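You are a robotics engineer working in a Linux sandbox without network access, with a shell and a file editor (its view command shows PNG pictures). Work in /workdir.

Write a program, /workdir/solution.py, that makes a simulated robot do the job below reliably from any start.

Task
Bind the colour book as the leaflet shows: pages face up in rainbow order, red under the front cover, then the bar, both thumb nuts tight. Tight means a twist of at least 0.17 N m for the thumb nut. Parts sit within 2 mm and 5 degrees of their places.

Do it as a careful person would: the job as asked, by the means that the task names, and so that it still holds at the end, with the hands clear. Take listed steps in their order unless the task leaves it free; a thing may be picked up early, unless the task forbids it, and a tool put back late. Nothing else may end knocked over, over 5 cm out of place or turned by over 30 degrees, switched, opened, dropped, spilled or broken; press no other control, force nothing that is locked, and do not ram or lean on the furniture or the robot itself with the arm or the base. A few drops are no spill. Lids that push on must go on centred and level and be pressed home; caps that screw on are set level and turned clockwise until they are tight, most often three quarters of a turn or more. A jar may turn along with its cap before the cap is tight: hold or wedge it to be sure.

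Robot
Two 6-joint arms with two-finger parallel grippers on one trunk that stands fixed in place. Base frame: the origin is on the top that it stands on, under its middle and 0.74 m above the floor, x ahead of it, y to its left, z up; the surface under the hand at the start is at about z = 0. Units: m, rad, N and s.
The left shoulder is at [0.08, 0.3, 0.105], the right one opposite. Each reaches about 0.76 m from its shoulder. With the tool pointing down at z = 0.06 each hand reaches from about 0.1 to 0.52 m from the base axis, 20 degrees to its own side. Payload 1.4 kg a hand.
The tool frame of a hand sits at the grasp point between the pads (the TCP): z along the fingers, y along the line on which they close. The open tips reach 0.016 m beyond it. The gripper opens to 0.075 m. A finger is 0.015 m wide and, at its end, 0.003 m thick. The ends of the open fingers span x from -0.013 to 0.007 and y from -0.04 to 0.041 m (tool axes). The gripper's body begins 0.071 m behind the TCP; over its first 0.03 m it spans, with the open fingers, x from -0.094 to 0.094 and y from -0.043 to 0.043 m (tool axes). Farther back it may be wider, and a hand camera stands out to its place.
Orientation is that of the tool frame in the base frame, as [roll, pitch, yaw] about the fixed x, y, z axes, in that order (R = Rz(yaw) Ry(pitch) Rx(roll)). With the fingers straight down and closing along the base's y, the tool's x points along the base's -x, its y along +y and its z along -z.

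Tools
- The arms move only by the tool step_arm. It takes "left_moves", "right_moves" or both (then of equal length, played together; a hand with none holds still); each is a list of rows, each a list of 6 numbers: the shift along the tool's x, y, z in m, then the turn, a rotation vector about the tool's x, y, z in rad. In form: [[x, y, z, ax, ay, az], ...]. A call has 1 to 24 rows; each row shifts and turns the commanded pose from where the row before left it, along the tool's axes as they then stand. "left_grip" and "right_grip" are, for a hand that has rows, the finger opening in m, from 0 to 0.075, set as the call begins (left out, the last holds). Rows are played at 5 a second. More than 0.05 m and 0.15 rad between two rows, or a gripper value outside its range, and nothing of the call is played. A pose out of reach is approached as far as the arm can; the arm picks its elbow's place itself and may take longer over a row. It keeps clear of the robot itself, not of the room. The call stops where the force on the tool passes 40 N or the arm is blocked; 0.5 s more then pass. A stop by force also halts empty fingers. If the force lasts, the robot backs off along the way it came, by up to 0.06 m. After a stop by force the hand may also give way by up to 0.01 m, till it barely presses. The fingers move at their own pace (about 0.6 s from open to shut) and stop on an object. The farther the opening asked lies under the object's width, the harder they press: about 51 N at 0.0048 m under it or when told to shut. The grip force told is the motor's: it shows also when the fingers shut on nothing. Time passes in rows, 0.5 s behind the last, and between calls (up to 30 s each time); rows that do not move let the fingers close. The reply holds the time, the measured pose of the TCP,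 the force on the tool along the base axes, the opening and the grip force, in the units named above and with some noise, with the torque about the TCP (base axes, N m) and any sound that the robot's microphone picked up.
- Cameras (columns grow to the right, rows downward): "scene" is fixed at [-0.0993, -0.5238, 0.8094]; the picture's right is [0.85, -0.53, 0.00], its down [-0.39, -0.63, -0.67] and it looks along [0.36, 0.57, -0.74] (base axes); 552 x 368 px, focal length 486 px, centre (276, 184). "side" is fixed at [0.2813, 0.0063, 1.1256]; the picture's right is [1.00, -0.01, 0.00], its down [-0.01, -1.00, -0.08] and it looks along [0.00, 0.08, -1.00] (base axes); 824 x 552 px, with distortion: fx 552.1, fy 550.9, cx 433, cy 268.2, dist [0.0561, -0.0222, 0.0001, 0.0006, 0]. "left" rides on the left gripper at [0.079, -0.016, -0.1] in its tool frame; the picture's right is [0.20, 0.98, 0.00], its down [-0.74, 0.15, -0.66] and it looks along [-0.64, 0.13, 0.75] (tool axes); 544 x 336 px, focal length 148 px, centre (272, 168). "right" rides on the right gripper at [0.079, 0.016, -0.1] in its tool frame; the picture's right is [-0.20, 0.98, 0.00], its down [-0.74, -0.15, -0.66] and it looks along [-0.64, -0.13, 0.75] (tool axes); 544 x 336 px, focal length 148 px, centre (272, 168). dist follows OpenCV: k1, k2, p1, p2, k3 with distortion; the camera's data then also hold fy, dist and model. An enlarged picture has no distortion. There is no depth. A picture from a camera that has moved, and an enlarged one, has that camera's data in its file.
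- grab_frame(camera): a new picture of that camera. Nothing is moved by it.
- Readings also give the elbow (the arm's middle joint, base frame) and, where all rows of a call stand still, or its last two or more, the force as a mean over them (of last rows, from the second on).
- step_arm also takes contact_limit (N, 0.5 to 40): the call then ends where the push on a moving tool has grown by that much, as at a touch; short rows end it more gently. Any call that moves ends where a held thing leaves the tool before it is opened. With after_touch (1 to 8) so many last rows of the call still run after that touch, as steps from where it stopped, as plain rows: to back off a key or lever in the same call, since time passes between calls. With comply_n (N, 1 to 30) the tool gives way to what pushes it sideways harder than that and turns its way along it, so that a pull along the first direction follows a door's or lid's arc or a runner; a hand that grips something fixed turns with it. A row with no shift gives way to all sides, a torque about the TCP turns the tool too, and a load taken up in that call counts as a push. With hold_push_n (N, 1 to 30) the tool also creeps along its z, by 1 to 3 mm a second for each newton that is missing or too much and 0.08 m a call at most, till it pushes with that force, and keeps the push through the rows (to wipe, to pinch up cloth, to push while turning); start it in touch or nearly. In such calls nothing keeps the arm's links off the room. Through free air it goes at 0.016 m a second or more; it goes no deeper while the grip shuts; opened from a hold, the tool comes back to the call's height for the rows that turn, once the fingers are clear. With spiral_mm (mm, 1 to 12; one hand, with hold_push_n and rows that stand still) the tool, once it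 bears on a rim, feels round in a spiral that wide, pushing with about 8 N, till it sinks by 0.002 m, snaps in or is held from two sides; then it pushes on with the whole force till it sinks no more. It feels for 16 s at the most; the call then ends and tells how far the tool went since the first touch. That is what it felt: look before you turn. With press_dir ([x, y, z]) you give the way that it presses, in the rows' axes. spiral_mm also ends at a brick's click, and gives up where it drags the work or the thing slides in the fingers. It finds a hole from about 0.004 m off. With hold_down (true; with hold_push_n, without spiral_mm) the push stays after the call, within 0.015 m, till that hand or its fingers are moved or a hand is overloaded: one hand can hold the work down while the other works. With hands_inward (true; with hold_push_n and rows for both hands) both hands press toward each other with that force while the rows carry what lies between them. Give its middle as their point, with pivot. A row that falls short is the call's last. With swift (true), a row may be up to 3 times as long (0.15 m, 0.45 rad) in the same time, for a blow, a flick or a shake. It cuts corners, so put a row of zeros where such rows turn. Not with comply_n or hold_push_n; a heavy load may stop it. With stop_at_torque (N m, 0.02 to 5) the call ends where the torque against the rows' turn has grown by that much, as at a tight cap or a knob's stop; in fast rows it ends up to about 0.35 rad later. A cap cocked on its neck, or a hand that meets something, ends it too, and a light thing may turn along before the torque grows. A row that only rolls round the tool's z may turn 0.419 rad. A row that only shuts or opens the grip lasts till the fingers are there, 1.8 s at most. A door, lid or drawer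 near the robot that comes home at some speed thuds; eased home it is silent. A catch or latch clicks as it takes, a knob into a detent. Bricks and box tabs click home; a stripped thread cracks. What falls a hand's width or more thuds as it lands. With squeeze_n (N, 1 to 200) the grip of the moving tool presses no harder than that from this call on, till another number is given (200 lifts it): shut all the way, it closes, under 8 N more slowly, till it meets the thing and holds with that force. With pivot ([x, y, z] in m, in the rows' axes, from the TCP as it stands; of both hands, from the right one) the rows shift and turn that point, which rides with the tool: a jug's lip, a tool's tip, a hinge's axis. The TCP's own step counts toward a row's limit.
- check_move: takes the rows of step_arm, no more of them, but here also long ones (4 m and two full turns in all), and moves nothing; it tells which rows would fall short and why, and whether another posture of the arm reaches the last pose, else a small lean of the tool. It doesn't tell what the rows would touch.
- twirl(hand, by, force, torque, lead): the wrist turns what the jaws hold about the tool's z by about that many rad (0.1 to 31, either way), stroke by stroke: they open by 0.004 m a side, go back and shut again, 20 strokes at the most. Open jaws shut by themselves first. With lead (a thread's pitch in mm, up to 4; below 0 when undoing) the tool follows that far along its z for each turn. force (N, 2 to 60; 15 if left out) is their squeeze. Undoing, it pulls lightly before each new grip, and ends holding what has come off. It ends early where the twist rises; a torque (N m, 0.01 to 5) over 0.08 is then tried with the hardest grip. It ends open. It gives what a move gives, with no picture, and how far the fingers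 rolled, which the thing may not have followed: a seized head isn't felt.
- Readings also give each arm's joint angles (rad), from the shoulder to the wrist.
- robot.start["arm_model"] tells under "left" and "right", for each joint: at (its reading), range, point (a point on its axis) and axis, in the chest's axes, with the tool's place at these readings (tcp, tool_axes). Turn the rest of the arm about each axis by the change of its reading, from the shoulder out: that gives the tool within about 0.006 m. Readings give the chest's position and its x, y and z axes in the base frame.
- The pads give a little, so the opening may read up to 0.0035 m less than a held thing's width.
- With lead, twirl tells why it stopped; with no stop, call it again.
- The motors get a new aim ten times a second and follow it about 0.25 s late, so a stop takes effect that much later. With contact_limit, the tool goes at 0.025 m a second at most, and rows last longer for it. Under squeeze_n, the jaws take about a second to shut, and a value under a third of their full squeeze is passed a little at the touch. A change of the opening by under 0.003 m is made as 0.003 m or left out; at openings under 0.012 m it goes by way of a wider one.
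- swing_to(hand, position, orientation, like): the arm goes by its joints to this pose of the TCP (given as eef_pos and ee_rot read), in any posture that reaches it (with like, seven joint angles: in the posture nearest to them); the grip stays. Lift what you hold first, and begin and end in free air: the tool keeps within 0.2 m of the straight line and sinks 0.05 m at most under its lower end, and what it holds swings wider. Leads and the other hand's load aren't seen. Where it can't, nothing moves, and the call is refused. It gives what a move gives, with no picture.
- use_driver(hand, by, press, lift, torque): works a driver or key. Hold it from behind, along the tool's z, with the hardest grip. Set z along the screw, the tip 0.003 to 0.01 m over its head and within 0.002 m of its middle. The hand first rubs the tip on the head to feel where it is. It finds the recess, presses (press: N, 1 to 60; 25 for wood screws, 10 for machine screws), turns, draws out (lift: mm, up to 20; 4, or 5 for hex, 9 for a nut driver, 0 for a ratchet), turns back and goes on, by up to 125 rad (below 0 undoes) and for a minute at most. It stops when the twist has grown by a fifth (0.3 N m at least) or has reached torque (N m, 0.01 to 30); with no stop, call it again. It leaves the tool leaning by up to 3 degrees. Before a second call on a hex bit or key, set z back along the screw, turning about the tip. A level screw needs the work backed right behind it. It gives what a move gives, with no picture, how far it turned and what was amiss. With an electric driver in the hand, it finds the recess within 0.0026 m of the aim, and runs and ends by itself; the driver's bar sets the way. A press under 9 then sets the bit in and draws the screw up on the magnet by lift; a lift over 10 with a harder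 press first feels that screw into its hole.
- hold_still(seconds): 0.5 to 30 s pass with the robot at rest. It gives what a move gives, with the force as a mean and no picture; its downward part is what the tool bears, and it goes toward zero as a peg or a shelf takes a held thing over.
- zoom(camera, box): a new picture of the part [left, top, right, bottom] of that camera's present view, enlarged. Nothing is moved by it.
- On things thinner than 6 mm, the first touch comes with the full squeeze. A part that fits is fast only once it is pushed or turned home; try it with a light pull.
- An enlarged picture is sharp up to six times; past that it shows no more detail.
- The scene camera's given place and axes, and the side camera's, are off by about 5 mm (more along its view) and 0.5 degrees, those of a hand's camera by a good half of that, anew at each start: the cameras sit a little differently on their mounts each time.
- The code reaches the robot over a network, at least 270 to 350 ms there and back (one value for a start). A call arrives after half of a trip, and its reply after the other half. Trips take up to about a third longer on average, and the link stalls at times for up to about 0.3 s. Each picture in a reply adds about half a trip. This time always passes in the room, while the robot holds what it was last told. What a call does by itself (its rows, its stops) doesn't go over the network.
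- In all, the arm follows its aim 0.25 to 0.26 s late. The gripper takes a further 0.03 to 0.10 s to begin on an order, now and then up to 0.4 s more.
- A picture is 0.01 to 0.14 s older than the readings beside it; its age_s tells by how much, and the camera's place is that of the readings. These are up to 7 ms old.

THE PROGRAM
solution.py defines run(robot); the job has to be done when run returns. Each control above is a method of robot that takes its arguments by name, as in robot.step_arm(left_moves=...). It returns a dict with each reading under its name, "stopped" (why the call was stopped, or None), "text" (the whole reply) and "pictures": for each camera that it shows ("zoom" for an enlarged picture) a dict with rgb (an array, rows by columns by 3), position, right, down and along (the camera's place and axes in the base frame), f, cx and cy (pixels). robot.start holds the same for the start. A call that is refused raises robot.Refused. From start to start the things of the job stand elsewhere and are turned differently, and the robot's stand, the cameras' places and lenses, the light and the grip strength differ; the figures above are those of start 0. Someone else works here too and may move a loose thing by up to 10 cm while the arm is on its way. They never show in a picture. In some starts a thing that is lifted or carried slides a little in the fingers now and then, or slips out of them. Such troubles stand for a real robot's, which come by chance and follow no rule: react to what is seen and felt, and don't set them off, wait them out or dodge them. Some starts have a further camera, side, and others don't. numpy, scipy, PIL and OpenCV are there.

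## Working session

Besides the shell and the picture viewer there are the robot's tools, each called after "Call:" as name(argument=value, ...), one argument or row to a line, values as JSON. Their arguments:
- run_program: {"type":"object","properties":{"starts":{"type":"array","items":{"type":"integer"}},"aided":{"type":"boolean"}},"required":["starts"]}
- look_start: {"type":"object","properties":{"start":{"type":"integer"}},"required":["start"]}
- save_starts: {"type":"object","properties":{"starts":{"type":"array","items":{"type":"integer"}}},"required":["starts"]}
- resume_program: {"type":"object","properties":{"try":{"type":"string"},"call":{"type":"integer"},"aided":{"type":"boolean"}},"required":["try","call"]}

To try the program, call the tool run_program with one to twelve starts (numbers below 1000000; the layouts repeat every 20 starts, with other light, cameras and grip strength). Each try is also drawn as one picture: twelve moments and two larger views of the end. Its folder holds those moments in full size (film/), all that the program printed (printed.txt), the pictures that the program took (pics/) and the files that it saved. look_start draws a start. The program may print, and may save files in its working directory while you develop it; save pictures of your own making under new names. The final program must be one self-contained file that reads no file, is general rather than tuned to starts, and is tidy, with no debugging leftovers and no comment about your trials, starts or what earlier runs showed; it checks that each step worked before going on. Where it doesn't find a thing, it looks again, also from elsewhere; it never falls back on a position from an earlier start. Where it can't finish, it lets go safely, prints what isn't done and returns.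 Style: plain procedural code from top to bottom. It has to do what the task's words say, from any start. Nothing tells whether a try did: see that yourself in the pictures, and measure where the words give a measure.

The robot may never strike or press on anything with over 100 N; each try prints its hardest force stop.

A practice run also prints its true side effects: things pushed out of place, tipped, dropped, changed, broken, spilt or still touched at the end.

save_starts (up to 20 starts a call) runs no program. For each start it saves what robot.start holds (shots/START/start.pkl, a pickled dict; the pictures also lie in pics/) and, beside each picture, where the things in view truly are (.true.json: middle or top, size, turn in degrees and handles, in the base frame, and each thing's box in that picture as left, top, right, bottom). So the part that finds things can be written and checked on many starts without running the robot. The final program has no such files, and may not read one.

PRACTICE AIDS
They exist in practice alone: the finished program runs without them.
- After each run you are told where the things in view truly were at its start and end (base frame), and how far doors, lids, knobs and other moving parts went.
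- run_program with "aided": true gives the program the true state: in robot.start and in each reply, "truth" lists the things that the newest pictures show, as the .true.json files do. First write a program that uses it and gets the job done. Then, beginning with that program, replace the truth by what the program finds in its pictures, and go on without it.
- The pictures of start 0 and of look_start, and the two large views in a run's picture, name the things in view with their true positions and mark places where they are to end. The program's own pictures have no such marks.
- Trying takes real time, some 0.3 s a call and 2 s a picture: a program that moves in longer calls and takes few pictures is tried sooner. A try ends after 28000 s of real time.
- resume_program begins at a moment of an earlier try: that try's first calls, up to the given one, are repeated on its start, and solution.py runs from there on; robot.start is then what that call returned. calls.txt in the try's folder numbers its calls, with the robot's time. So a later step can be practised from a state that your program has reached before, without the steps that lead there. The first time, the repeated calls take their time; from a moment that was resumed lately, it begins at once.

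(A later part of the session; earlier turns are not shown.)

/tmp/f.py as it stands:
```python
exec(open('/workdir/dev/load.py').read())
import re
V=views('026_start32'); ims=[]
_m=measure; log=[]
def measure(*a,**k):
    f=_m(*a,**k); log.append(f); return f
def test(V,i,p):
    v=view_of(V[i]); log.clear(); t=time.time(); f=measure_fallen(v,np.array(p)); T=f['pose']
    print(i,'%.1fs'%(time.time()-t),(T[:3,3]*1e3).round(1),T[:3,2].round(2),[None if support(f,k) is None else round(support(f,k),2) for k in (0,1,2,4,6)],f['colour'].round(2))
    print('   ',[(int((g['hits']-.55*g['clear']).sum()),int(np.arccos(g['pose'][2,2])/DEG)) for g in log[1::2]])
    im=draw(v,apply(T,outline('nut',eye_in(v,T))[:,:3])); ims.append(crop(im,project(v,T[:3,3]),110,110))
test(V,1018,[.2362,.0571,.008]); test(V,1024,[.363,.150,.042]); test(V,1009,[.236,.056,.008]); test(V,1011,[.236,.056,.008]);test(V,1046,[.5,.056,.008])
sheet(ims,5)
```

```bash
cd /workdir && cat dev/arm.py dev/trace.py
```

```text
# ---------------------------------------------------------------- the arms
# An arm's errors are its joints' offsets, their play, a shift and turn of its base, and one of its camera.
# 'way' tells for each joint which way it last moved, since both play and friction depend on that.

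def make_arm(robot, hand):
    start = robot.start
    model, chest = start['arm_model'][hand], np.array(start['chest position'])
    axes = np.array(model['axis'])[JOINTS]
    U, _, V = np.linalg.svd(np.array(model['tool_axes']).T)
    arm = dict(robot=robot, hand=hand, side=1 if hand == 'left' else -1, zero=np.array(model['at'])[JOINTS],
               axes=axes / norm(axes, axis=1)[:, None], points=np.array(model['point'])[JOINTS] + chest,
               limits=np.array(model['range'])[JOINTS].T, tip=pose(U @ V, model['tcp'] + chest),
               errors=ERROR_MEAN.copy(), way=np.zeros(6), lag=FRICTION.copy(), sightings=[], marks=[], load=None,
               twists=[])
    take_reading(arm, start)
    lose_aim(arm)
    arm['given mount'] = arm['mount'] = inv(arm['read']) @ camera_of(start['pictures'][hand])
    return arm


def forward(arm, q):
    """The tool's pose at these joint angles, and its Jacobian."""
    T, axes, points = np.eye(4), [], []
    for axis, point, angle in zip(arm['axes'], arm['points'], q - arm['zero']):
        axes.append(T[:3, :3] @ axis)
        points.append(apply(T, point))
        R = turn(axis * angle)
        T = T @ pose(R, point - R @ point)
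    T = T @ arm['tip']
    return T, np.c_[np.cross(axes, T[:3, 3] - points), axes].T


def inverse(arm, T, q):
    """The joint angles near q for a pose, or None."""
    for _ in range(25):
        here, J = forward(arm, q)
        miss = gap(T, here)
        if np.abs(miss).max() < 1e-6:
            return q
        step = np.linalg.solve(J.T @ J + 1e-6 * np.eye(6), J.T @ miss)
        q = q + step * min(1, 0.4 / np.abs(step).max())
    return None


def tool_of(arm, q=None, way=0):
    """Where the tool truly is, now or at other joint readings."""
    q, way = (arm['q'], arm['way']) if q is None else (q, way)
    offset, play, base, _ = arm['errors'].reshape(4, 6)
    return moved(np.eye(4), base) @ forward(arm, q + offset + play * way)[0]


def slack(arm, q):
    return -1.0 if q is None else min((q - arm['limits'][0]).min(), (arm['limits'][1] - q).min())


def joints_for(arm, T, near=None):
    """The joint readings, play aside, that truly bring the tool to a pose; None if it is out of reach."""
    if near is None:
        near, bearing = arm['zero'].copy(), bearing_of(arm, T)
        near[[0, 5]] = np.array([bearing, wrap(yaw_of(T @ HALF_TURN) - bearing)]) * np.sign(arm['axes'][[0, 5], 2])
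    offset, _, base, _ = arm['errors'].reshape(4, 6)
    q = inverse(arm, inv(moved(np.eye(4), base)) @ T, near + offset)
    return None if q is None or slack(arm, q - offset) < 0.03 else q - offset


def bearing_of(arm, T):
    x, y, _ = T[:3, 3] - arm['points'][0]
    return np.arctan2(y, x)


def reach_to(arm, point):
    """How far out a point lies from the nearer shoulder."""
    return norm(point[:2] - arm['points'][0, :2] * [[1, 1], [1, -1]], axis=1).min()


def room_at(arm, *poses):
    """How far the joints stay from their stops at some poses and at travel height over them."""
    return min(slack(arm, joints_for(arm, P)) for T in poses for P in (T, raised(T)))


def raised(T):
    return shift(z=max(0, TRAVEL_HEIGHT - T[2, 3])) @ T


def pointing_down(lean=0.0):
    """The tool's axes over a level part, its fingers leaning along the part's length."""
    return pose(np.diag([-1.0, 1.0, -1.0]) @ turn([0, -lean, 0]))


def take_reading(arm, reply):
    hand = arm['hand']
    arm['read'] = pose(Rotation.from_euler('xyz', reply[hand + '_ee_rot']).as_matrix(), reply[hand + '_eef_pos'])
    rough = np.array(reply[hand + '_joint angles'])[JOINTS]
    fine = inverse(arm, arm['read'], rough)
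    arm['q'], arm['width'] = rough if fine is None else fine, reply[hand + '_width']
    arm['twist'] = reply[hand + '_ft_torque'][2]


def lose_aim(arm):
    """After a stop the robot's own aim is known only roughly, until it is set anew."""
    arm['aim'], arm['aims'], arm['aim known'] = arm['read'], arm['q'], False


def set_aim(arm):
    rotation = Rotation.from_matrix(arm['read'][:3, :3]).as_euler('xyz')
    arm['aim'], arm['aims'] = arm['read'], arm['q']
    try:
        take_reading(arm, arm['robot'].swing_to(hand=arm['hand'], position=arm['aim'][:3, 3].tolist(),
                                                orientation=rotation.tolist()))
        arm['aim known'] = True
    except arm['robot'].Refused:
        pass


def command(arm, aims, rest=1, **options):
    """Leads the arm's aim through these joint angles. Tells whether it got through without a stop.

    The robot ignores very small changes of its aim. So the last aim is left and taken up again, within the elbow's
    friction, where that moves nothing.
    """
    rows = []
    if aims and rest:
        aims = aims + [aims[-1] - np.eye(6)[2] * np.copysign(0.01, arm['way'][2]), aims[-1]]
    for q in aims:
        start, d = arm['aim'], gap(forward(arm, q)[0], arm['aim'])
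        n = int(max(norm(d[:3]) / 0.048, norm(d[3:]) / 0.145)) + 1
        for i in range(1, n + 1):
            row = gap(inv(arm['aim']) @ moved(start, d * i / n), np.eye(4)).round(4)
            arm['aim'], arm['aims'] = arm['aim'] @ moved(np.eye(4), row), q
            rows.append(row.tolist())
    rows += [[0.0] * 6] * rest
    for i in range(0, len(rows), 24):
        reply = arm['robot'].step_arm(**{arm['hand'] + '_moves': rows[i:i + 24]}, **options)
        take_reading(arm, reply)
        if reply['stopped']:
            lose_aim(arm)
            return False
    return True


def lead(arm, way):
    """How far friction holds each joint behind its aim when it moves one way or the other."""
    return arm['lag'].mean(0) + way * (arm['lag'][1] - arm['lag'][0]) / 2


def follow(arm, path, learn=True, push=0.0, **options):
    """Goes along joint angles, aiming ahead of each by as much as friction and play hold that joint back.

    With a push, it aims farther by as much as the joints give when the tool presses down with that force.
    """
    play, way, run, aims = arm['errors'][6:12], arm['way'], np.zeros(6), []
    anchor = arm['q'] + play * way
    for q in path:
        moving = np.abs(q - anchor) > 0.002
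        now = np.where(moving, np.sign(q - anchor), way)
        run = run * (now == way) + moving * np.abs(q - anchor)
        way, anchor = now, np.where(moving, q, anchor)
        aims.append(q - play * way + lead(arm, way * (run > 0)) - push * forward(arm, q)[1][2] / STIFFNESS)
    arm['way'] = way
    through = command(arm, aims, **options)
    if learn and through and arm['aim known']:
        joints = np.flatnonzero(run > 0.015)
        sides = (way > 0).astype(int)[joints]
        arm['lag'][sides, joints] += 0.3 * (aims[-1] - arm['q'] - lead(arm, way))[joints].clip(-0.008, 0.008)
    return through


def straight(arm, q, T, step):
    """The joint angles on a straight line from q to a true pose, as far as the arm reaches."""
    path, here = [q], tool_of(arm, q)
    d = gap(T, here)
    n = max(2, int(max(norm(d[:3]) / step, norm(d[3:]) / 0.13)) + 1)
    for i in range(1, n + 1):
        q = joints_for(arm, moved(here, d * i / n), path[-1])
        path.append(path[-1] if q is None else q)
    return path[1:]


def move(arm, *poses, step=0.02, **options):
    path = [arm['q'] + arm['errors'][6:12] * arm['way']]
    for T in poses:
        path += straight(arm, path[-1], T, step)
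    return follow(arm, path[1:], **options)


def rise(arm):
    """Draws the tool up to travel height. There the aim is set anew, since it drifts off its record during work."""
    here = tool_of(arm)
    low = here[2, 3] < TRAVEL_HEIGHT - 0.012
    if low and not move(arm, raised(here), learn=False):
        return False
    if low or not arm['aim known']:
        set_aim(arm)
    return True


def travel(arm, T, *further, **options):
    """Takes the tool over everything on the table to a pose, then on in straight lines. Tells whether it arrived."""
    goal = joints_for(arm, raised(T))
    if goal is None or not rise(arm):
        return False
    start, heights = arm['q'], (tool_of(arm)[2, 3], raised(T)[2, 3])
    n = max(2, int(max(np.abs(goal - start).max() / 0.11, abs(goal - start)[[0, 5]].sum() / 0.18)) + 1)
    path = []
    for share in np.arange(1, n + 1) / n:
        q = start + share * (goal - start)
        on_way = tool_of(arm, q)
        on_way[2, 3] = np.interp(share, (0, 1), heights)
        even = joints_for(arm, on_way, q)
        path.append(q if even is None else even)
    for pose_after in ((T,) if T[2, 3] < TRAVEL_HEIGHT else ()) + further:
        path += straight(arm, path[-1], pose_after, 0.015)
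    return follow(arm, path, **options) and norm(gap(tool_of(arm), tool_of(arm, path[-1]))[:3]) < 0.02


def edge_of_friction(arm, way):
    """An aim at which the joints are just short of moving some way, and those with no way are at rest."""
    return arm['q'] + lead(arm, way) - way * FRICTION_MARGIN


def lower_shoulder(arm, depth, pushes=1):
    """Lowers the tool by the shoulder alone, the other joints staying stuck. Pushes on a little if it falls short."""
    shoulder, lever = np.eye(6)[1], -forward(arm, arm['q'])[1][2, 1]
    start, goal = arm['q'] + lead(arm, shoulder), arm['q'][1] + depth / lever
    arm['way'] = np.where(shoulder, 1.0, arm['way'])
    through = command(arm, [start + shoulder * depth / lever * share for share in (0, 0.35, 0.7, 1)])
    for _ in range(pushes):
        short = goal - arm['q'][1]
        if through and short * lever > 1.2 * MM:
            through = command(arm, [arm['aims'] + shoulder * min(short, 0.01)])
    return through


def grip(arm, width, rest=3, **options):
    return command(arm, [], rest, **{arm['hand'] + '_grip': float(width)}, **options)


def viewpoint(arm, reach, bearing, heading):
    bearing, heading = arm['side'] * bearing * DEG, arm['side'] * heading * DEG
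    x, y = arm['points'][0, :2] + reach * np.array([np.cos(bearing), np.sin(bearing)])
    return level([x, y, 0.12], heading) @ pointing_down(0.1)


def park(arm):
    """Takes the arm out of the way. Its aim counts as lost, since a stop of the other arm may change it."""
    home = viewpoint(arm, 0.26, 25, 25)
    if norm(gap(tool_of(arm), home)[:3]) > 0.03:
        travel(arm, home, rest=0)
    lose_aim(arm)


def make_way(arms, arm):
    for other in arms:
        if other is not arm:
            park(other)


# ---------------------------------------------------------------- the hands' cameras

def mount_of(arm):
    return moved(np.eye(4), arm['errors'][18:]) @ arm['mount']


def camera_at(arm):
    return (tool_of(arm) @ mount_of(arm))[:3, 3]


def look(arm, points=None, border=10):
    """A picture from the hand: the whole view, or enlarged round some points."""
    robot, hand = arm['robot'], arm['hand']
    if points is None:
        picture = robot.grab_frame(camera=hand)['pictures'][hand]
    else:
        whole = robot.start['pictures'][hand]
        size = np.array(whole['rgb'].shape[1::-1])
        lens = dict(camera=tool_of(arm) @ mount_of(arm), f=whole['f'], centre=[whole['cx'], whole['cy']])
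        uv = project(lens, points).clip(0, size)
        share = np.clip(((np.ptp(uv, axis=0) + 2 * border) / size).max(), 1 / 6, 1)
        corner = np.clip((uv.min(0) + uv.max(0) - share * size) / 2, 0, size * (1 - share))
        box = np.r_[corner, corner + share * size].round().astype(int).tolist()
        picture = robot.zoom(camera=hand, box=box)['pictures']['zoom']
    q = inverse(arm, camera_of(picture) @ inv(arm['given mount']), arm['q'])
    arm['q'] = arm['q'] if q is None else q
    tool = tool_of(arm)
    return dict(make_view(picture, tool @ mount_of(arm), tool, arm['width']), q=arm['q'], way=arm['way'])


def past_load(arm, view):
    """A view less what the part in the hand hides."""
    load = arm['load']
    return view if load is None else without(view, [solid_of(load['kind'], view['tool'] @ load['pose'])], 2)


def finger_edges(width, eye):
    edges = []
    for corners in finger_outline(width):
        inner_seen = (eye[1] - corners[3, 1]) * corners[3, 1] < 0
        for i, (n, a, b) in enumerate(FINGER_EDGES[:5 if inner_seen else 3]):
            d = corners[i + 1] - corners[i]
            edges += [np.r_[corners[i] + t * d, d / norm(d), 0] for t in np.linspace(a, b, n)]
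    return np.array(edges)


def calibrate_mount(arm):
    """Finds from the fingers' outline where the camera sits on the hand."""
    view = look(arm, apply(tool_of(arm), [[0, -0.075, -0.02], [0, 0.075, -0.02], [0, 0, 0.02], [-0.03, 0, -0.02]]), 6)
    view['clear'][2:-2, 2:-2] = 1
    tool, spread = view['tool'], [3 * MM] * 3 + [0] * 3
    edges = finger_edges(arm['width'], eye_in(view, tool))
    fit = refine(view, edges, search(view, edges, tool, spread), tool, spread)
    if support(fit, 0) < 0.75:
        return False
    arm['mount'] = inv(fit['pose']) @ tool @ arm['mount']
    return True


def carried(a, b):
    """Turns a shift and turn at point a into the same motion at point b."""
    A = np.eye(6)
    A[:3, 3:] = np.cross(np.eye(3), b - a).T
    return A


def calibrate(arm, rounds=5):
    """Finds the arm's errors that make all sightings of level, resting parts agree."""
    n = 24 + 3 * len(arm['marks'])
    for _ in range(rounds):
        stiffness = np.r_[ERROR_SPREAD ** -2, np.ones(n - 24)]
        H, b = np.diag(stiffness), -stiffness * np.r_[arm['errors'] - ERROR_MEAN, np.zeros(n - 24)]
        offset, play, base, _ = arm['errors'].reshape(4, 6)
        for sighting in arm['sightings']:
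            q, way, k = sighting['q'], sighting['way'], sighting['mark']
            tool, J, mark = tool_of(arm, q, way), forward(arm, q + offset)[1], arm['marks'][k]['pose']
            A = np.zeros((6, n))
            A[:, :24] = np.c_[J, J * way, carried(np.zeros(3), tool[:3, 3]), np.kron(np.eye(2), tool[:3, :3])]
            tie = 1 / ((4 * MM) ** 2 * len(arm['sightings']))
            H += tie * A[:3].T @ A[:3]
            b -= tie * A[:3].T @ (tool - forward(arm, q)[0])[:3, 3]
            A = carried(tool[:3, 3], mark[:3, 3]) @ A
            A[[0, 1, 5], 24 + 3 * k + np.arange(3)] = -1
            miss = gap(tool @ mount_of(arm) @ sighting['seen'], mark)
            W = sighting['weight'] / (1 + miss @ sighting['weight'] @ miss / 20)
            H += A.T @ W @ A
            b -= A.T @ W @ miss
        step = np.linalg.solve(H, b)
        arm['errors'] = arm['errors'] + step[:24]
        for mark, (x, y, yaw) in zip(arm['marks'], step[24:].reshape(-1, 3)):
            mark['pose'] = moved(mark['pose'], np.array([x, y, 0, 0, 0, yaw]))


def note_sighting(arm, fit):
    """Keeps a sighting of a part that lies where it was laid out, as a mark for the calibration."""
    kind, T, view = fit['kind'], fit['pose'], fit['view']
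    same = [k for k, mark in enumerate(arm['marks']) if mark['kind'] == kind and distance(mark['pose'], T) < 0.022]
    if not same:
        height = LAID_OUT_ON[kind] + SIZE[kind][2]
        arm['marks'].append(dict(kind=kind, pose=level([*T[:2, 3], height], yaw_of(T)), colours=[]))
    k = same[0] if same else len(arm['marks']) - 1
    arm['marks'][k]['colours'].append(fit['colour'])
    if abs(wrap(yaw_of(T) - yaw_of(arm['marks'][k]['pose']))) > np.pi / 2:
        T = T @ HALF_TURN
    floor = np.diag([0.3 * MM, 0.3 * MM, 0.4 * MM, 0.004, 0.004, 1e3 if kind == 'nut' else 0.001]) ** 2
    arm['sightings'].append(dict(q=view['q'], way=view['way'], mark=k, seen=inv(view['camera']) @ T,
                                 weight=inv(inv(fit['information'] + np.eye(6)) + floor)))


# ---- development tracing
import pickle, time
np.set_printoptions(precision=1, suppress=True, linewidth=220)
_T = dict(depth=0, clock=0, call=0, f=open('trace.txt', 'w'), pic=0)
def _say(*a): print('%4d %5.0f' % (_T['call'], _T['clock']), ' ' * _T['depth'], *a, file=_T['f'], flush=True)
def _p(T): return '(%.1f %.1f %.1f y%.1f t%.1f)' % (*T[:3, 3] * 1e3, yaw_of(T) / DEG, tilt_of(T) / DEG)
def _s(x):
    if isinstance(x, dict):
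        if 'hand' in x: return x['hand'][0].upper()
        if 'sides' in x: return 'fit[%s %s s%s h%.2f hs%s c(%.0f %.2f %.2f)]' % (x['kind'], _p(x['pose']), [round(v, 2) for v in x['sides']], x['holes'], '%.2f' % (support(x, 4, 5) or 0), *x['colour'])
        if 'found' in x: return 'posts[%s %s n%s]' % (_p(x['pose']), [round(v, 2) for v in x['found']], [int((x['clear'] & (x['numbers'] % 2 == i)).sum()) for i in (0, 1)])
        if 'rgb' in x: return 'v%s' % x.get('id')
        return ''
    if isinstance(x, np.ndarray): return _p(x) if x.shape == (4, 4) else str(x * 1e3) if x.size <= 6 and x.ndim == 1 else ''
    if isinstance(x, (list, tuple)): return '[' + ' '.join(_s(v) for v in x[:9]) + ']'
    if callable(x): return ''
    if isinstance(x, float): return '%.4f' % x
    return str(x)
def _wrap(name, enter=False, after=None, args=True):
    f = globals()[name]
    def g(*a, **k):
        text = ' '.join(_s(v) for v in a) if args else ''
        if enter: _say('>', name, text); _T['depth'] += 1
        try: r = f(*a, **k)
        finally: _T['depth'] -= enter
        _say('<' if enter else ' ', name, '' if enter else text, '=', _s(r), after(r, *a) if after else '')
        return r
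    globals()[name] = g
class _Robot:
    def __init__(s, robot): s.r = robot; s.start = robot.start; s.Refused = robot.Refused
    def __getattr__(s, n):
        def call(**k):
            r = getattr(s.r, n)(**k); _T['call'] += 1; _T['clock'] = r.get('clock', _T['clock']); _T['last'] = r
            if r.get('stopped'): _say('STOP', n, r['stopped'])
            odd = [l[:150] for l in r['text'].split('\n') if l.strip() and not l.startswith(('left_', 'right_', 'chest', 'clock', 'left joints allow', 'right joints allow', 'stopped'))]
            if odd and n not in ('zoom', 'grab_frame'): _say('TEXT', odd[:3])
            if n == 'twirl': _say('TWIRL', k, [l for l in r['text'].split('\n') if not l.startswith(('left_', 'right_', 'chest', 'clock'))])
            return r
        return call
_look = look
def look(arm, *a, **k):
    v = _look(arm, *a, **k); v['id'] = _T['call']
    ok, jpg = cv2.imencode('.jpg', v['rgb'].astype(np.uint8), [cv2.IMWRITE_JPEG_QUALITY, 97, cv2.IMWRITE_JPEG_SAMPLING_FACTOR, cv2.IMWRITE_JPEG_SAMPLING_FACTOR_444])
    with open('views%d.pkl' % (v['id'] // 700), 'ab') as f:
        pickle.dump(dict(id=v['id'], jpg=jpg, camera=v['camera'], tool=v['tool'], f=v['f'], centre=v['centre'], width=arm['width'], load=arm['load'], q=v['q'], way=v['way'], hand=arm['hand']), f)
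    return v
def _truth(*names): return [(t['name'][-5:], t['centre'], t.get('yaw'), t.get('tilt')) for t in _T['last'].get('truth', []) if any(n in t['name'] for n in names)]
def _force(arm): return np.array(_T['last'].get(arm['hand'] + '_ft_force', [0, 0, 0]))
def _z(r, arm, *a): return ('z %s' % (mouths_of(arm)[:, 2] * 1e3) if arm['load'] else 'tool %s' % _p(tool_of(arm))) + ' F%s' % _force(arm)
for _n in ('survey', 'scan', 'find', 'pick', 'relay', 'fetch', 'add_layer', 'sight_posts', 'slide_on', 'pass_rim', 'inspect_book', 'set_back', 'add_nut', 'screw_down', 'set_on', 'lies_on_stack', 'back_off', 'tip_nut'):
    if _n in globals(): _wrap(_n, True)
_measure = measure
def _fallen(*a, f=measure_fallen):
    g = globals(); m, g['measure'] = g['measure'], _measure
    try: return f(*a)
    finally: g['measure'] = m
measure_fallen = _fallen
_wrap('measure_fallen'); _wrap('measure'); _wrap('measure_posts'); _wrap('set_aim')
_wrap('calibrate_mount', after=lambda r, arm: gap(arm['mount'], arm['given mount'])[:3] * 1e3)
_wrap('calibrate', after=lambda r, arm, *a: (len(arm['sightings']), (arm['errors'] * 1e3).round().astype(int).tolist()))
_wrap('name_marks', args=False, after=lambda r, arms, w: ' '.join(k + _p(v) for k, v in w.items() if isinstance(v, np.ndarray)))
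_wrap('check_load', after=lambda r, arm, *a: arm['load'] and _p(inv(pointing_down()) @ arm['load']['pose']) + ' w%.1f ' % (arm['width'] * 1e3) + _z(r, arm))
for _n in ('lower_shoulder',): _wrap(_n, after=_z)
def _m(r, arm, *a): return '' if r is None else 'M %s' % ((mouths_of(arm) - tips_of(r)[:len(mouths_of(arm))]).ravel() * 1e3)
for _n in ('tip_through_hole', 'tips_in_holes'): _wrap(_n, after=_m, args=False)
_wrap('turn_nut', args=False, after=lambda r, arm, tool, c, a, b, p: 'to %.2f press %.0f raw %.2f lag %.1f F%s %s %s' % (b, p, arm['twist'], (arm['aims'] - arm['q'])[5] * 1e3, _force(arm), _p(tool_of(arm)), _truth('bar') or ''))
_wrap('give_stroke', args=False, after=lambda r, arm, t, span: 'span %.2f h %.2f twist %.3f tight %s' % (span, t['height'] * 1e3, t['twist'], t['tight']))
_wrap('comes_along', args=False); _wrap('inspect_nut', args=False); _wrap('sight_tip', args=False); _wrap('clear_of_bar', args=False)
_wrap('book_by_bar', args=False, after=lambda r, arm, *a: '' if r is None or not arm['load'] else 'M %s' % (min(mouths_of(arm) - tips_of(r), key=norm) * 1e3))
_wrap('move', after=lambda r, arm, *a: (gap(tool_of(arm), a[-1]) * 1e3, _force(arm)))
_wrap('travel', after=lambda r, arm, *a: gap(tool_of(arm), a[-1]) * 1e3)
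def _keep(name):
    f = globals()[name]
    def g(arms, world, *a):
        _save(arms, world, (name,) + a)
        return f(arms, world, *a)
    globals()[name] = g
def _save(arms, world, at):
    pictures = {h: {k: (np.zeros((336, 544, 0)) if k == 'rgb' else v) for k, v in arms[0]['robot'].start['pictures'][h].items()} for h in ('left', 'right')}
    with open('states.pkl', 'ab') as f:
        pickle.dump(dict(call=_T['call'], clock=_T['clock'], arms=[{k: v for k, v in arm.items() if k not in ('robot', 'sightings')} for arm in arms], world=world, pictures=pictures, at=at), f)
    _say('STATE', at)
for _n in ('add_layer', 'add_nut'):
    if _n in globals(): _keep(_n)
_run = run
def run(robot):
    try:
        robot = _Robot(robot)
        if robot.start['clock'] < 1: return _run(robot)
        import base64, zlib
        states = pickle.loads(zlib.decompress(base64.b64decode(_STATES)))
        state = min(states, key=lambda s: abs(s['clock'] - robot.start['clock']))
        _T['call'], _T['clock'], _T['last'] = state['call'], robot.start['clock'], robot.start
        _say('RESUME', state['at'], state['clock'], list(robot.start))
        first, robot.start = robot.start, dict(robot.start, pictures=state['pictures'])
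        for arm in state['arms']:
            arm['robot'] = robot; arm.setdefault('twists', [])
            if state['at'] == 'end': take_reading(arm, first); lose_aim(arm)
        state['world'].setdefault('threads', {}); state['world'].setdefault('book height', 0.005)
        globals().get('experiment', globals().get('bind'))(state['arms'], state['world'])
    except Exception:
        import traceback; _say(traceback.format_exc()); print(traceback.format_exc()[-600:])
```

```bash
cd /workdir && cat dev/hand.py; cat dev/geo.py; cat runs/032_start51/printed.txt | head -c 3000
```

```text
# ---------------------------------------------------------------- taking and putting down

def lowest_finger(T, width):
    return apply(T, np.vstack(finger_outline(width)))[:, 2].min()


def choose_grasp(arm, kind, part, goal, most_lean):
    """A pose of the tool on a part, in its frame, that the arm reaches both where it is and at its goal; or None."""
    for lean in np.arange(0, most_lean + 1, 5) * DEG:
        tool = pointing_down(lean)
        tool = shift(z=-GRIP_DEPTH[kind] - lowest_finger(tool, 0)) @ tool
        grasps = [way_round @ tool for way_round in (symmetries(kind) if kind == 'nut' else symmetries('bar'))]
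        for room, i in sorted((-room_at(arm, part @ grasp), i) for i, grasp in enumerate(grasps)):
            if -room > 0.1 and any(room_at(arm, goal @ end @ grasps[i]) > 0.1 for end in symmetries(kind)):
                return grasps[i]
    return None


def turn_to_suit(arm, goal):
    """Takes a symmetric load to be turned so that the arm has the most room at a goal."""
    load = arm['load']
    load['pose'] = max((load['pose'] @ end for end in symmetries(load['kind'])),
                       key=lambda held: room_at(arm, goal @ inv(held)))


def holding(arm):
    """Whether the load is still between the fingers."""
    if arm['load'] is not None and abs(arm['width'] - SIZE[arm['load']['kind']][1] + MM) > 0.004:
        arm['load'] = None
    return arm['load'] is not None


def load_of(arm):
    return tool_of(arm) @ arm['load']['pose']


def check_load(arm, more=np.zeros((0, 3))):
    """Measures how the load sits in the hand. Gives the view, or None if the load is gone or can't be made out."""
    if not holding(arm):
        return None
    load = arm['load']
    view = look(arm, np.vstack([solid_of(load['kind'], load_of(arm)), more]))
    for spread in (NEAR, NEAR * [4, 1, 2, 2, 6, 2]):
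        fit = measure(view, load['kind'], view['tool'] @ load['pose'], spread, turnable=False)
        if sound(fit):
            load['pose'] = inv(view['tool']) @ fit['pose']
            return view
    return None


def opening_for(arm, kind):
    return {arm['hand'] + '_grip': min(OPEN, SIZE[kind][1] + 0.025)}


def take(arm, kind, part, tool):
    """With the hand just over a pose, comes down to it and shuts the fingers. Tells whether they hold the part."""
    short, over_table = tool_of(arm)[2, 3] - tool[2, 3], lowest_finger(tool_of(arm), arm['width'])
    if short > 1.2 * MM:
        lower_shoulder(arm, min(short, max(over_table, 2 * MM), 8 * MM), 2 if over_table > 3 * MM else 1)
    grip(arm, 0, 5, squeeze_n=SQUEEZE[kind])
    arm['load'] = dict(kind=kind, pose=inv(tool) @ part)
    return holding(arm)


def pick(arm, world, name, grasp):
    """Looks at a part once more, takes it and lifts it. A part that isn't there is struck from the world."""
    kind = kind_of(name)
    for _ in range(3):
        part = world[name]
        if not travel(arm, shift(z=HOVER) @ part @ grasp, **opening_for(arm, kind)):
            return False
        fit = inspect_fallen(arm, wheel_of(part)) if kind == 'nut' else inspect(arm, kind, part, ROUGH)
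        if not (sound(fit) and is_part(fit, world, name, doubt=1.0)):
            strike(world, name, part)
            return False
        world[name] = min((resting(fit['pose']) @ end for end in symmetries(kind)), key=lambda T: norm(gap(T, part)))
        if tilt_of(world[name]) > tilt_of(part) + 6 * DEG:
            return False
        if norm(gap(world[name], part) * [1, 1, 1, 0.1, 0.1, 0.1 * (kind != 'nut')]) < 0.012:
            break
    else:
        return False
    move(arm, world[name] @ grasp, step=0.012, learn=False)
    if take(arm, kind, world[name], world[name] @ grasp):
        rise(arm)
    if check_load(arm) is None:
        set_back(arm, world[name])
        return False
    return True


def let_go(arm):
    """Opens the fingers and draws them up."""
    width = OPEN if arm['load'] is None else min(OPEN, SIZE[arm['load']['kind']][1] + 0.016)
    arm['load'] = None
    grip(arm, width)
    rise(arm)


def set_back(arm, place):
    """Puts the load down, if there is one, so that neither it nor the fingers go lower than its underside there."""
    if holding(arm):
        turn_to_suit(arm, place)
        tool = place @ inv(arm['load']['pose'])
        floor = place[2, 3] - SIZE[arm['load']['kind']][2]
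        travel(arm, shift(z=max(0, floor - lowest_finger(tool, arm['width'])) + 0.5 * MM) @ tool, learn=False)
    let_go(arm)


def clearance(points, T, low, high):
    """How far some points stay outside a rectangle."""
    xy = apply(inv(levelled(T)), points)[:, :2]
    return np.maximum(np.subtract(low, xy), xy - high).max(1).min(initial=1.0)


def obstacles(world, name):
    """The top faces of all that stands on the table, one part aside: each a pose and a rectangle round it."""
    faces = []
    for T in world['boards']:
        faces.append((level([*T[:2, 3], LAID_OUT_ON['bar']], yaw_of(T)), (-0.165, -0.042), (0.085, 0.042)))
        faces.append((level([*T[:2, 3], LAID_OUT_ON['page']], yaw_of(T)), (-0.075, -0.042), (0.075, 0.042)))
    things = [(kind_of(other), world[other]) for other in LAYERS + NUTS if other in world and other != name]
    book = world.get('book', world['last seen'].get('book'))
    for kind, T in things + ([] if book is None else [('back cover', shift(z=0.05) @ book)]):
        half = np.array(SIZE[kind][:2]) / 2
        faces.append((T, -half, half))
    return faces


def free_spots(world, name):
    """Places for a part on the bare table between the arms, the better ones first."""
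    kind = kind_of(name)
    length, width, height = SIZE[kind]
    ground = np.array([[x, y, 0] for x in np.linspace(-length / 2, length / 2, 7) for y in (-width / 2, width / 2)]
                      + [[0, -0.042, 0], [0, 0.042, 0]])
    hand = np.array([[x, y, 0] for x in (-0.125, -0.06, 0, 0.095) for y in (-0.045, 0, 0.045)])
    taken = obstacles(world, name)
    spots = []
    for x in np.arange(0.15, 0.3, 0.015):
        for y in np.arange(-0.06, 0.14, 0.015):
            for yaw in [0.0] if kind == 'nut' else np.arange(-90, 91, 15) * DEG:
                spot = level([x, y, height], yaw)
                room = min([clearance(apply(spot, ground), *zone) for zone in taken]
                           + [norm(apply(spot, hand)[:, :2], axis=1).min() - 0.05])
                if room > 0.005:
                    spots.append((min(room, 0.025) - 0.01 * abs(yaw) - 0.01 * abs(y - 0.04), spot))
    return [spot for _, spot in sorted(spots, key=lambda entry: -entry[0])]


def put_aside(arm, world):
    """Puts the load down on a free spot, if the arm reaches one with the grasp that it has."""
    kind, held = arm['load']['kind'], arm['load']['pose']
    for spot in free_spots(world, kind)[:150]:
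        if any(room_at(arm, spot @ end @ inv(held)) > 0.05 for end in symmetries(kind)):
            set_back(arm, spot)
            break


def relay(arms, world, name, arm, goal):
    """Moves a part to a free spot from which an arm can take it to its goal."""
    kind = kind_of(name)
    spots = free_spots(world, name)[:150]
    for helper in sorted(arms, key=lambda other: distance(tool_of(other, other['zero']), world[name])):
        if choose_grasp(helper, kind, world[name], world[name], 25) is None:
            continue
        for spot in spots:
            grasp = choose_grasp(helper, kind, world[name], spot, 25)
            if grasp is not None and choose_grasp(arm, kind, spot, goal, 10 * (kind != 'nut')) is not None:
                make_way(arms, helper)
                if pick(helper, world, name, grasp):
                    set_back(helper, spot)
                    world[name] = spot
                return True
    return False


def leaning_hand(arm, world, name, frames, grasp, leans):
    """The first of some leans, at the first of some level frames, for which the hand has room; or None."""
    taken = obstacles(world, name) + [(shift(z=1.0), (-0.03, -0.03), (0.03, 0.03))]
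    for lean in leans:
        for frame in frames:
            tool = shift(z=0.0025 * abs(lean) / MOST_LEAN) @ frame @ tilted(lean) @ grasp
            body = apply(tool, BODY)
            free = min(clearance(body[body[:, 2] < T[2, 3] + 0.003], T, low, high) for T, low, high in taken)
            if free > 0.01 and min(reach_to(arm, point) for point in body) > 0.07 and room_at(arm, tool) > 0.08:
                return lean, tool
    return None


def plan_tipping(arms, world, name):
    """An arm, and its tool's poses for taking up a fallen nut and for putting it down more upright; or None."""
    nut, plans = world[name], []
    tilt, bearing = tilt_of(nut), np.arctan2(nut[1, 2], nut[0, 2])
    headings, leans = np.arange(0, 360, 30) * DEG, np.array([1, 0.5, 0]) * min(tilt, MOST_LEAN)
    here = [level(wheel_of(nut), yaw) for yaw in (headings if tilt > 170 * DEG else [bearing])]
    spots = [level([*spot[:2, 3], 0.012], yaw) for spot in free_spots(world, name)[:40:5] for yaw in headings]
    for arm in arms:
        for way_round in symmetries('bar'):
            grasp = way_round @ shift(z=0.012 - 0.003 * np.sin(tilt)) @ pointing_down()
            put = leaning_hand(arm, world, name, spots, grasp, -leans)
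            taking = put and leaning_hand(arm, world, name, here, grasp, leans[leans <= max(0, tilt + put[0] - 0.7)])
            if taking:
                plans.append((max(tilt + put[0] - taking[0], 1.0), taking[0], arm, taking[1], put[1]))
    return min(plans, key=lambda plan: plan[:2])[2:] if plans else None


def tip_nut(arms, world, name):
    """Tips a fallen nut from its top onto its side, or from its side onto its boss. Tells whether it is in reach."""
    nut, plan = world[name], plan_tipping(arms, world, name)
    if plan is None:
        return False
    arm, start, end = plan
    strike(world, name, nut)
    make_way(arms, arm)
    if travel(arm, shift(z=HOVER) @ start, **opening_for(arm, 'nut')):
        fit = inspect(arm, 'nut', nut, ROUGH)
        if (support(fit, 0, 1) or 0) > 0.6 and wheel_of(fit['pose'])[2] > 0:
            start = shift(*(fit['pose'] - nut)[:3, 3]) @ start
            move(arm, start, step=0.012, learn=False)
            if take(arm, 'nut', fit['pose'], start) and travel(arm, end, learn=False):
                strike(world, name, end)
    let_go(arm)
    return True


def fetch(arms, world, name, arm, goal):
    """Gets a part into an arm's hand, with a grasp that reaches its goal."""
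    kind = kind_of(name)
    for _ in range(16):
        if name not in world and not find(arms, world, name):
            return False
        if kind == 'nut' and tilt_of(world[name]) > 10 * DEG:
            if not tip_nut(arms, world, name):
                return False
            continue
        grasp = choose_grasp(arm, kind, world[name], goal, 10 * (kind != 'nut'))
        if grasp is None:
            if not relay(arms, world, name, arm, goal):
                return False
            continue
        make_way(arms, arm)
        if pick(arm, world, name, grasp):
            return True
    return False


def back_off(arm, world, name, afresh):
    """Draws the hand up after a step that failed. A part that it has lost, or put down to take it afresh, is struck."""
    if holding(arm):
        rise(arm)
    if afresh and holding(arm):
        put_aside(arm, world)
    if not holding(arm):
        strike(world, name, tool_of(arm))
        let_go(arm)


# ---------------------------------------------------------------- threading parts on the posts

def mouths_of(arm):
    """Where the load's holes open on its underside."""
    kind = arm['load']['kind']
    return apply(load_of(arm), holes(kind) - [0, 0, SIZE[kind][2]])


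def tool_over(arm, book, height, post=0):
    """The tool's pose that holds the load on the posts' axes, its underside at some height over the back cover."""
    return seat(book, arm['load']['kind'], height, post) @ inv(arm['load']['pose'])


def book_under(arm, book):
    """The pose of the book as the load on its posts tells it."""
    return level([*mouths_of(arm).mean(0)[:2], book[2, 3]], yaw_of(load_of(arm))) @ shift(y=-HOLE_Y)


def sight_posts(arm, world):
    """Holds the load beside the posts and measures both. A book that isn't there is struck from the world."""
    load = arm['load']
    for _ in range(4):
        held, book = load['pose'].copy(), world['book']
        beside = shift(*-ASIDE[load['kind']] * book[:3, 1]) @ tool_over(arm, book, POST_LENGTH + 0.004)
        travel(arm, shift(*-0.015 * book[:3, 1]) @ shift(z=0.008) @ beside, beside)
        view = check_load(arm, tips_of(book))
        if view is None:
            return False
        if norm(gap(load['pose'], held) * [1, 1, 1, 0.05, 0.05, 0.05]) > 0.002:
            continue
        fit = measure_posts(past_load(arm, view), book, np.array([2.5 * MM, 2.5 * MM, 0.8 * MM, 0.003, 0.003, 0.005]))
        if max(fit['found']) < 0.5:
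            strike(world, 'book', book)
            return False
        note_book(world, fit['pose'])
        if distance(world['book'], book) < 0.003:
            return True
    return False


def tip_through_hole(arm, book):
    """The book's pose, corrected by where the nearer post's tip shows through its hole."""
    near = norm(tips_of(book) - camera_at(arm), axis=1).argmin()
    view = through_hole(look(arm, mouths_of(arm)[[near]]), arm['load']['kind'], load_of(arm), near)
    fit = measure_posts(view, book, np.array([1.5 * MM, 1.5 * MM, 0, 0, 0, 0]), [near])
    return fit['pose'] if fit['found'][near] > 0.7 else book


def tips_in_holes(arm, book):
    """The book's pose by the tips that stand in the load's holes; None if they don't show."""
    kind, tips = arm['load']['kind'], tips_of(book)
    showing = (tips - mouths_of(arm))[:, 2].min() - SIZE[kind][2]
    view = check_load(arm)
    if view is None:
        return None
    spread = np.array([0.8 * MM, 0.8 * MM, 0.2 * MM, 0.002, 0.002, 0.01])
    fit = measure_posts(view, book_under(arm, book), spread, length=showing)
    found = upright(fit['pose'])
    return level([*found[:2, 3], book[2, 3]], yaw_of(found)) if max(fit['found']) > 0.5 else None


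def dither(attempt):
    """Shifts on a widening spiral, so that no try repeats the one before."""
    return 0.3 * MM * np.sqrt(attempt) * np.array([np.cos(2.4 * attempt), np.sin(2.4 * attempt), 0])


def align(arm, book, sight, offset, height, posts=(0, 1)):
    """Creeps till the load's holes would meet points at an offset from the posts' tips if the shoulder lowered them.

    The load stays about some height over those points. Gives the book's pose as last seen, or None.
    """
    wrist, aim, way = slice(3, 4 + len(posts)), arm['q'], np.full(6, np.nan)
    for attempt in range(14):
        book = sight(arm, book)
        if book is None:
            return None
        tool, J, mouths = tool_of(arm), forward(arm, arm['q'])[1], mouths_of(arm)
        rates = np.array([(carried(tool[:3, 3], mouth) @ J)[:3] for mouth in mouths])
        slant = rates[:, :2, 1] / rates[:, 2:, 1]
        to_go = tips_of(book)[list(posts)] + offset - mouths
        miss, spare = to_go[:, :2] - slant * to_go[:, 2:].clip(-2.8 * MM), -to_go[:, 2].max() - height
        if norm(miss, axis=1).max() < (0.3 + 0.025 * attempt) * MM and -1.7 * MM < spare < 2 * MM:
            break
        effect = (rates[:, :2] - slant[..., None] * rates[:, 2:]).reshape(-1, 6)[:, wrist]
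        change = np.zeros(6)
        change[wrist] = np.linalg.lstsq(effect, miss.ravel(), rcond=None)[0]
        shifts = np.abs(change[wrist]) * np.abs(effect).max(0)
        change[wrist] *= (shifts >= min(0.2 * MM, shifts.max())) * (spare + height > 0.4 * MM)
        change[1] = spare / -J[2, 1] * (not -MM < spare < 1.3 * MM)
        aim = np.where(np.sign(change) == way, aim, edge_of_friction(arm, np.sign(change)))
        way = np.sign(change)
        aim = aim + way * np.maximum(np.abs(change), LEAST_CREEP)
        arm['way'] = np.where(way == 0, arm['way'], way)
        if not command(arm, [aim]):
            return None
    return book


def pass_rim(arm, world, book, sight, depth, height, tries):
    """Gets the load's holes past a rim, some depth under the posts' tips. Gives the book's pose, or None."""
    for attempt in range(tries):
        if attempt == 0 or tilt_of(load_of(arm)) > 1.2 * DEG:
            move(arm, tool_over(arm, book, POST_LENGTH - depth + height + 0.5 * MM), step=0.005, learn=depth == 0)
        book = align(arm, book, sight, dither(attempt) - [0, 0, depth], height)
        if book is None:
            return None
        rim = tips_of(book)[0, 2] - depth
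        if not lower_shoulder(arm, mouths_of(arm)[:, 2].max() - rim + 0.0045) or check_load(arm) is None:
            return None
        over = mouths_of(arm)[:, 2].max() - rim
        if over < -2.3 * MM:
            return book
        if over > -1.2 * MM:
            cover = SIZE['back cover'][2]
            world['book height'] = np.clip(book[2, 3] + 0.5 * over, cover - 2 * MM, cover + 2 * MM)
            book = shift(z=world['book height'] - book[2, 3]) @ book
    return None


def draw_near(arm, book):
    """Pulls the book in by the load on its posts, if it stands too far out for the nuts to be turned freely."""
    excess = max(reach_to(arm, tip) for tip in tips_of(book)) - EASY_REACH
    if excess > 0.003:
        move(arm, shift(x=-min(excess + 0.003, 0.012)) @ tool_of(arm), step=0.003, learn=False)


def slide_on(arm, world):
    """Lowers the load over the tips, the steps under the threads and the shanks, till it is just over the stack."""
    book = pass_rim(arm, world, world['book'], tip_through_hole, 0, OVER_TIPS, 2)
    if book is None:
        return False
    book = pass_rim(arm, world, book_under(arm, book), tips_in_holes, THREAD_LENGTH, OVER_STEPS[arm['load']['kind']], 6)
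    if book is None:
        return False
    book, floor = book_under(arm, book), stack_height(world)
    overhang = book[2, 3] + floor - lowest_finger(tool_over(arm, book, floor), arm['width'])
    end = floor + max(0, overhang + 0.3 * MM)
    if move(arm, tool_over(arm, book, end), step=0.005, learn=False):
        draw_near(arm, book)
    return check_load(arm) is not None and mouths_of(arm)[:, 2].max() < book[2, 3] + end + 0.004


def lies_on_stack(arm, world, name, book):
    """Looks whether a part has become the book's top layer, and if so enters it."""
    stacked = dict(world, stack=world['stack'] + [name])
    for back in (0, 0.03):
        if back:
            travel(arm, raised(tool_of(arm)) @ shift(-back, 0, -back))
        fits = inspect_book(arm, stacked, book, NEAR if back == 0 else ROUGH * LEVEL)
        if fits:
            world['stack'].append(name)
            world.pop(name, None)
            note_book(world, fits[1]['pose'])
            return True
    return False


def add_layer(arms, world, name):
    """Threads a part on the posts and checks that it lies flat on the stack."""
    arm, kind = arms[0], kind_of(name)
    for attempt in range(12):
        if 'book' not in world and not find([arm] if holding(arm) else arms, world, 'book'):
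            return False
        goal = seat(world['book'], kind, stack_height(world))
        if not holding(arm) and not fetch(arms, world, name, arm, goal):
            return False
        turn_to_suit(arm, goal)
        if sight_posts(arm, world) and slide_on(arm, world):
            note_book(world, book_under(arm, world['book']))
            let_go(arm)
            strike(world, name, goal)
            if lies_on_stack(arm, world, name, world['book']):
                return True
        else:
            back_off(arm, world, name, afresh=attempt % 3 == 2)
    return False


# ---------------------------------------------------------------- poses

def turn(vector):
    return cv2.Rodrigues(np.asarray(vector, float))[0]


def turn_of(R):
    return Rotation.from_matrix(R).as_rotvec()


def pose(R=np.eye(3), p=(0, 0, 0)):
    T = np.eye(4)
    T[:3, :3], T[:3, 3] = R, p
    return T


def shift(x=0.0, y=0.0, z=0.0):
    return pose(p=(x, y, z))


def level(p, yaw):
    return pose(turn([0, 0, yaw]), p)


def tilted(angle):
    return pose(turn([0, angle, 0]))


def yaw_of(T):
    return np.arctan2(T[1, 0], T[0, 0])


def tilt_of(T):
    return np.arccos(np.clip(T[2, 2], -1, 1))


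def wrap(angle):
    return (angle + np.pi) % (2 * np.pi) - np.pi


def apply(T, X):
    return np.asarray(X) @ T[:3, :3].T + T[:3, 3]


def gap(A, B):
    """The shift and turn, in base axes, that lead from pose B to pose A."""
    return np.r_[A[:3, 3] - B[:3, 3], turn_of(A[:3, :3] @ B[:3, :3].T)]


def moved(T, d):
    return pose(turn(d[3:]) @ T[:3, :3], T[:3, 3] + d[:3])


def distance(A, B):
    return norm((A - B)[:2, 3])


def levelled(T):
    return level(T[:3, 3], yaw_of(T))
[{'name': 'back cover', 'centre': [0.263, 0.213, 0.024], 'size': [0.15, 0.054, 0.048], 'yaw': -104.0, 'tilt': 1, 'foot_top_z': [0.0, 0.049]}, {'name': 'pink page', 'centre': [0.263, 0.213, 0.007], 'size': [0.15, 0.054, 0.003], 'yaw': -103.0, 'tilt': 1, 'foot_top_z': [0.005, 0.009]}, {'name': 'purple page', 'centre': [0.263, 0.213, 0.01], 'size': [0.15, 0.054, 0.003], 'yaw': -104.0, 'tilt': 1, 'foot_top_z': [0.008, 0.012]}, {'name': 'blue page', 'centre': [0.263, 0.213, 0.013], 'size': [0.15, 0.054, 0.003], 'yaw': -103.0, 'tilt': 1, 'foot_top_z': [0.011, 0.015]}, {'name': 'green page', 'centre': [0.263, 0.213, 0.016], 'size': [0.15, 0.054, 0.003], 'yaw': -103.0, 'tilt': 1, 'foot_top_z': [0.014, 0.018]}, {'name': 'yellow page', 'centre': [0.263, 0.213, 0.019], 'size': [0.15, 0.054, 0.003], 'yaw': -103.0, 'tilt': 1, 'foot_top_z': [0.017, 0.021]}, {'name': 'orange page', 'centre': [0.263, 0.213, 0.022], 'size': [0.15, 0.054, 0.003], 'yaw': -103.0, 'tilt': 1, 'foot_top_z': [0.02, 0.024]}, {'name': 'red page', 'centre': [0.263, 0.213, 0.025], 'size': [0.15, 0.054, 0.003], 'yaw': -103.0, 'tilt': 1, 'foot_top_z': [0.023, 0.027]}, {'name': 'front cover', 'centre': [0.263, 0.213, 0.028], 'size': [0.15, 0.054, 0.004], 'yaw': -104.0, 'tilt': 1, 'foot_top_z': [0.025, 0.031]}, {'name': 'binding bar', 'centre':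 [0.28, 0.209, 0.034], 'size': [0.15, 0.018, 0.008], 'yaw': 77.0, 'tilt': 1, 'foot_top_z': [0.029, 0.038]}, {'name': 'thumb nut', 'centre': [0.292, 0.255, 0.044], 'size': [0.025, 0.025, 0.012], 'yaw': 131.0, 'tilt': 1, 'foot_top_z': [0.037, 0.05]}, {'name': 'thumb nut', 'centre': [0.232, -0.055, 0.012], 'size': [0.025, 0.025, 0.012], 'yaw': 94.0, 'tilt': 0, 'foot_top_z': [0.006, 0.018]}, {'name': 'left page board', 'centre': [0.298, 0.467, 0.007], 'size': [0.33, 0.25, 0.014], 'yaw': -89.0, 'tilt': 0, 'foot_top_z': [0.0, 0.014]}, {'name': 'colour book leaflet', 'centre': [0.57, 0.199, 0.133], 'size': [0.42, 0.193, 0.265], 'yaw': -91.0, 'tilt': 0, 'foot_top_z': [0.0, 0.265]}, {'name': 'right page board', 'centre': [0.3, -0.085, 0.007], 'size': [0.33, 0.25, 0.014], 'yaw': -90.0, 'tilt': 0, 'foot_top_z': [0.0, 0.014]}, {'name': 'washing basket', 'centre': [0.56, 0.579, 0.03], 'size': [0.3, 0.216, 0.06], 'yaw': -89.0, 'tilt': 0, 'foot_top_z': [0.0, 0.06]}]
```

```bash
cd /workdir && for d in runs/029_start*; do echo $d; grep -h "STATE ('add_nut'" $d/trace.txt; grep -h "name_marks" $d/trace.txt | head -1 | grep -o "book([^)]*)"; done; cat dev/embed.py; cat build.sh; grep -h OVER runs/024*/trace.txt | cut -c1-170 | head -50
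```

```text
runs/029_start34
 696   998  STATE ('add_nut', 0)
 910  1465  STATE ('add_nut', 1)
book(351.4 0.7 5.0 y-87.5 t0.0)
runs/029_start35
book(339.0 97.0 5.0 y-95.5 t0.0)
runs/029_start36
 625   927  STATE ('add_nut', 0)
 850  1421  STATE ('add_nut', 1)
book(348.7 87.7 5.0 y-88.0 t0.0)
runs/029_start37
 611   880  STATE ('add_nut', 0)
 820  1309  STATE ('add_nut', 1)
book(293.7 25.6 5.0 y-86.1 t0.0)
runs/029_start38
 620   960  STATE ('add_nut', 0)
 848  1466  STATE ('add_nut', 1)
book(341.0 78.2 5.0 y-93.3 t0.0)
runs/029_start39
 674   983  STATE ('add_nut', 0)
 876  1431  STATE ('add_nut', 1)
book(340.5 -20.0 5.0 y-92.8 t0.0)
runs/029_start42
 700   983  STATE ('add_nut', 0)
 919  1458  STATE ('add_nut', 1)
book(331.2 -9.8 5.0 y-83.3 t0.0)
runs/029_start44
 715   991  STATE ('add_nut', 0)
 927  1462  STATE ('add_nut', 1)
book(348.1 -16.2 5.0 y-87.2 t0.0)
runs/029_start45
 636   980  STATE ('add_nut', 0)
 861  1483  STATE ('add_nut', 1)
book(339.9 -11.6 5.0 y-91.4 t0.0)
runs/029_start47
 636   912  STATE ('add_nut', 0)
 871  1414  STATE ('add_nut', 1)
book(337.9 78.5 5.0 y-85.2 t0.0)
runs/029_start50
 761  1066  STATE ('add_nut', 0)
 950  1475  STATE ('add_nut', 1)
book(331.9 76.3 5.0 y-89.5 t0.0)
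runs/029_start51
 559   894  STATE ('add_nut', 0)
 744  1325  STATE ('add_nut', 1)
book(295.1 207.1 5.0 y-91.4 t0.0)
import sys,pickle,zlib,base64
out=[]
for a in sys.argv[1:]:
    run,call=a.split(':'); S=[]
    with open(f'/workdir/runs/{run}/states.pkl','rb') as f:
        while True:
            try: S.append(pickle.load(f))
            except EOFError: break
    s=min(S,key=lambda s:abs(s['call']-int(call))); print(run,s['call'],s['clock'],s['at']); out.append(s)
open('/workdir/solution.py','a').write('_STATES = %r\n'%base64.b64encode(zlib.compress(pickle.dumps(out))))
cd /workdir/dev; cat $(for f in "$@"; do echo $f.py; done) > ../solution.py; python3 -m py_compile ../solution.py
```

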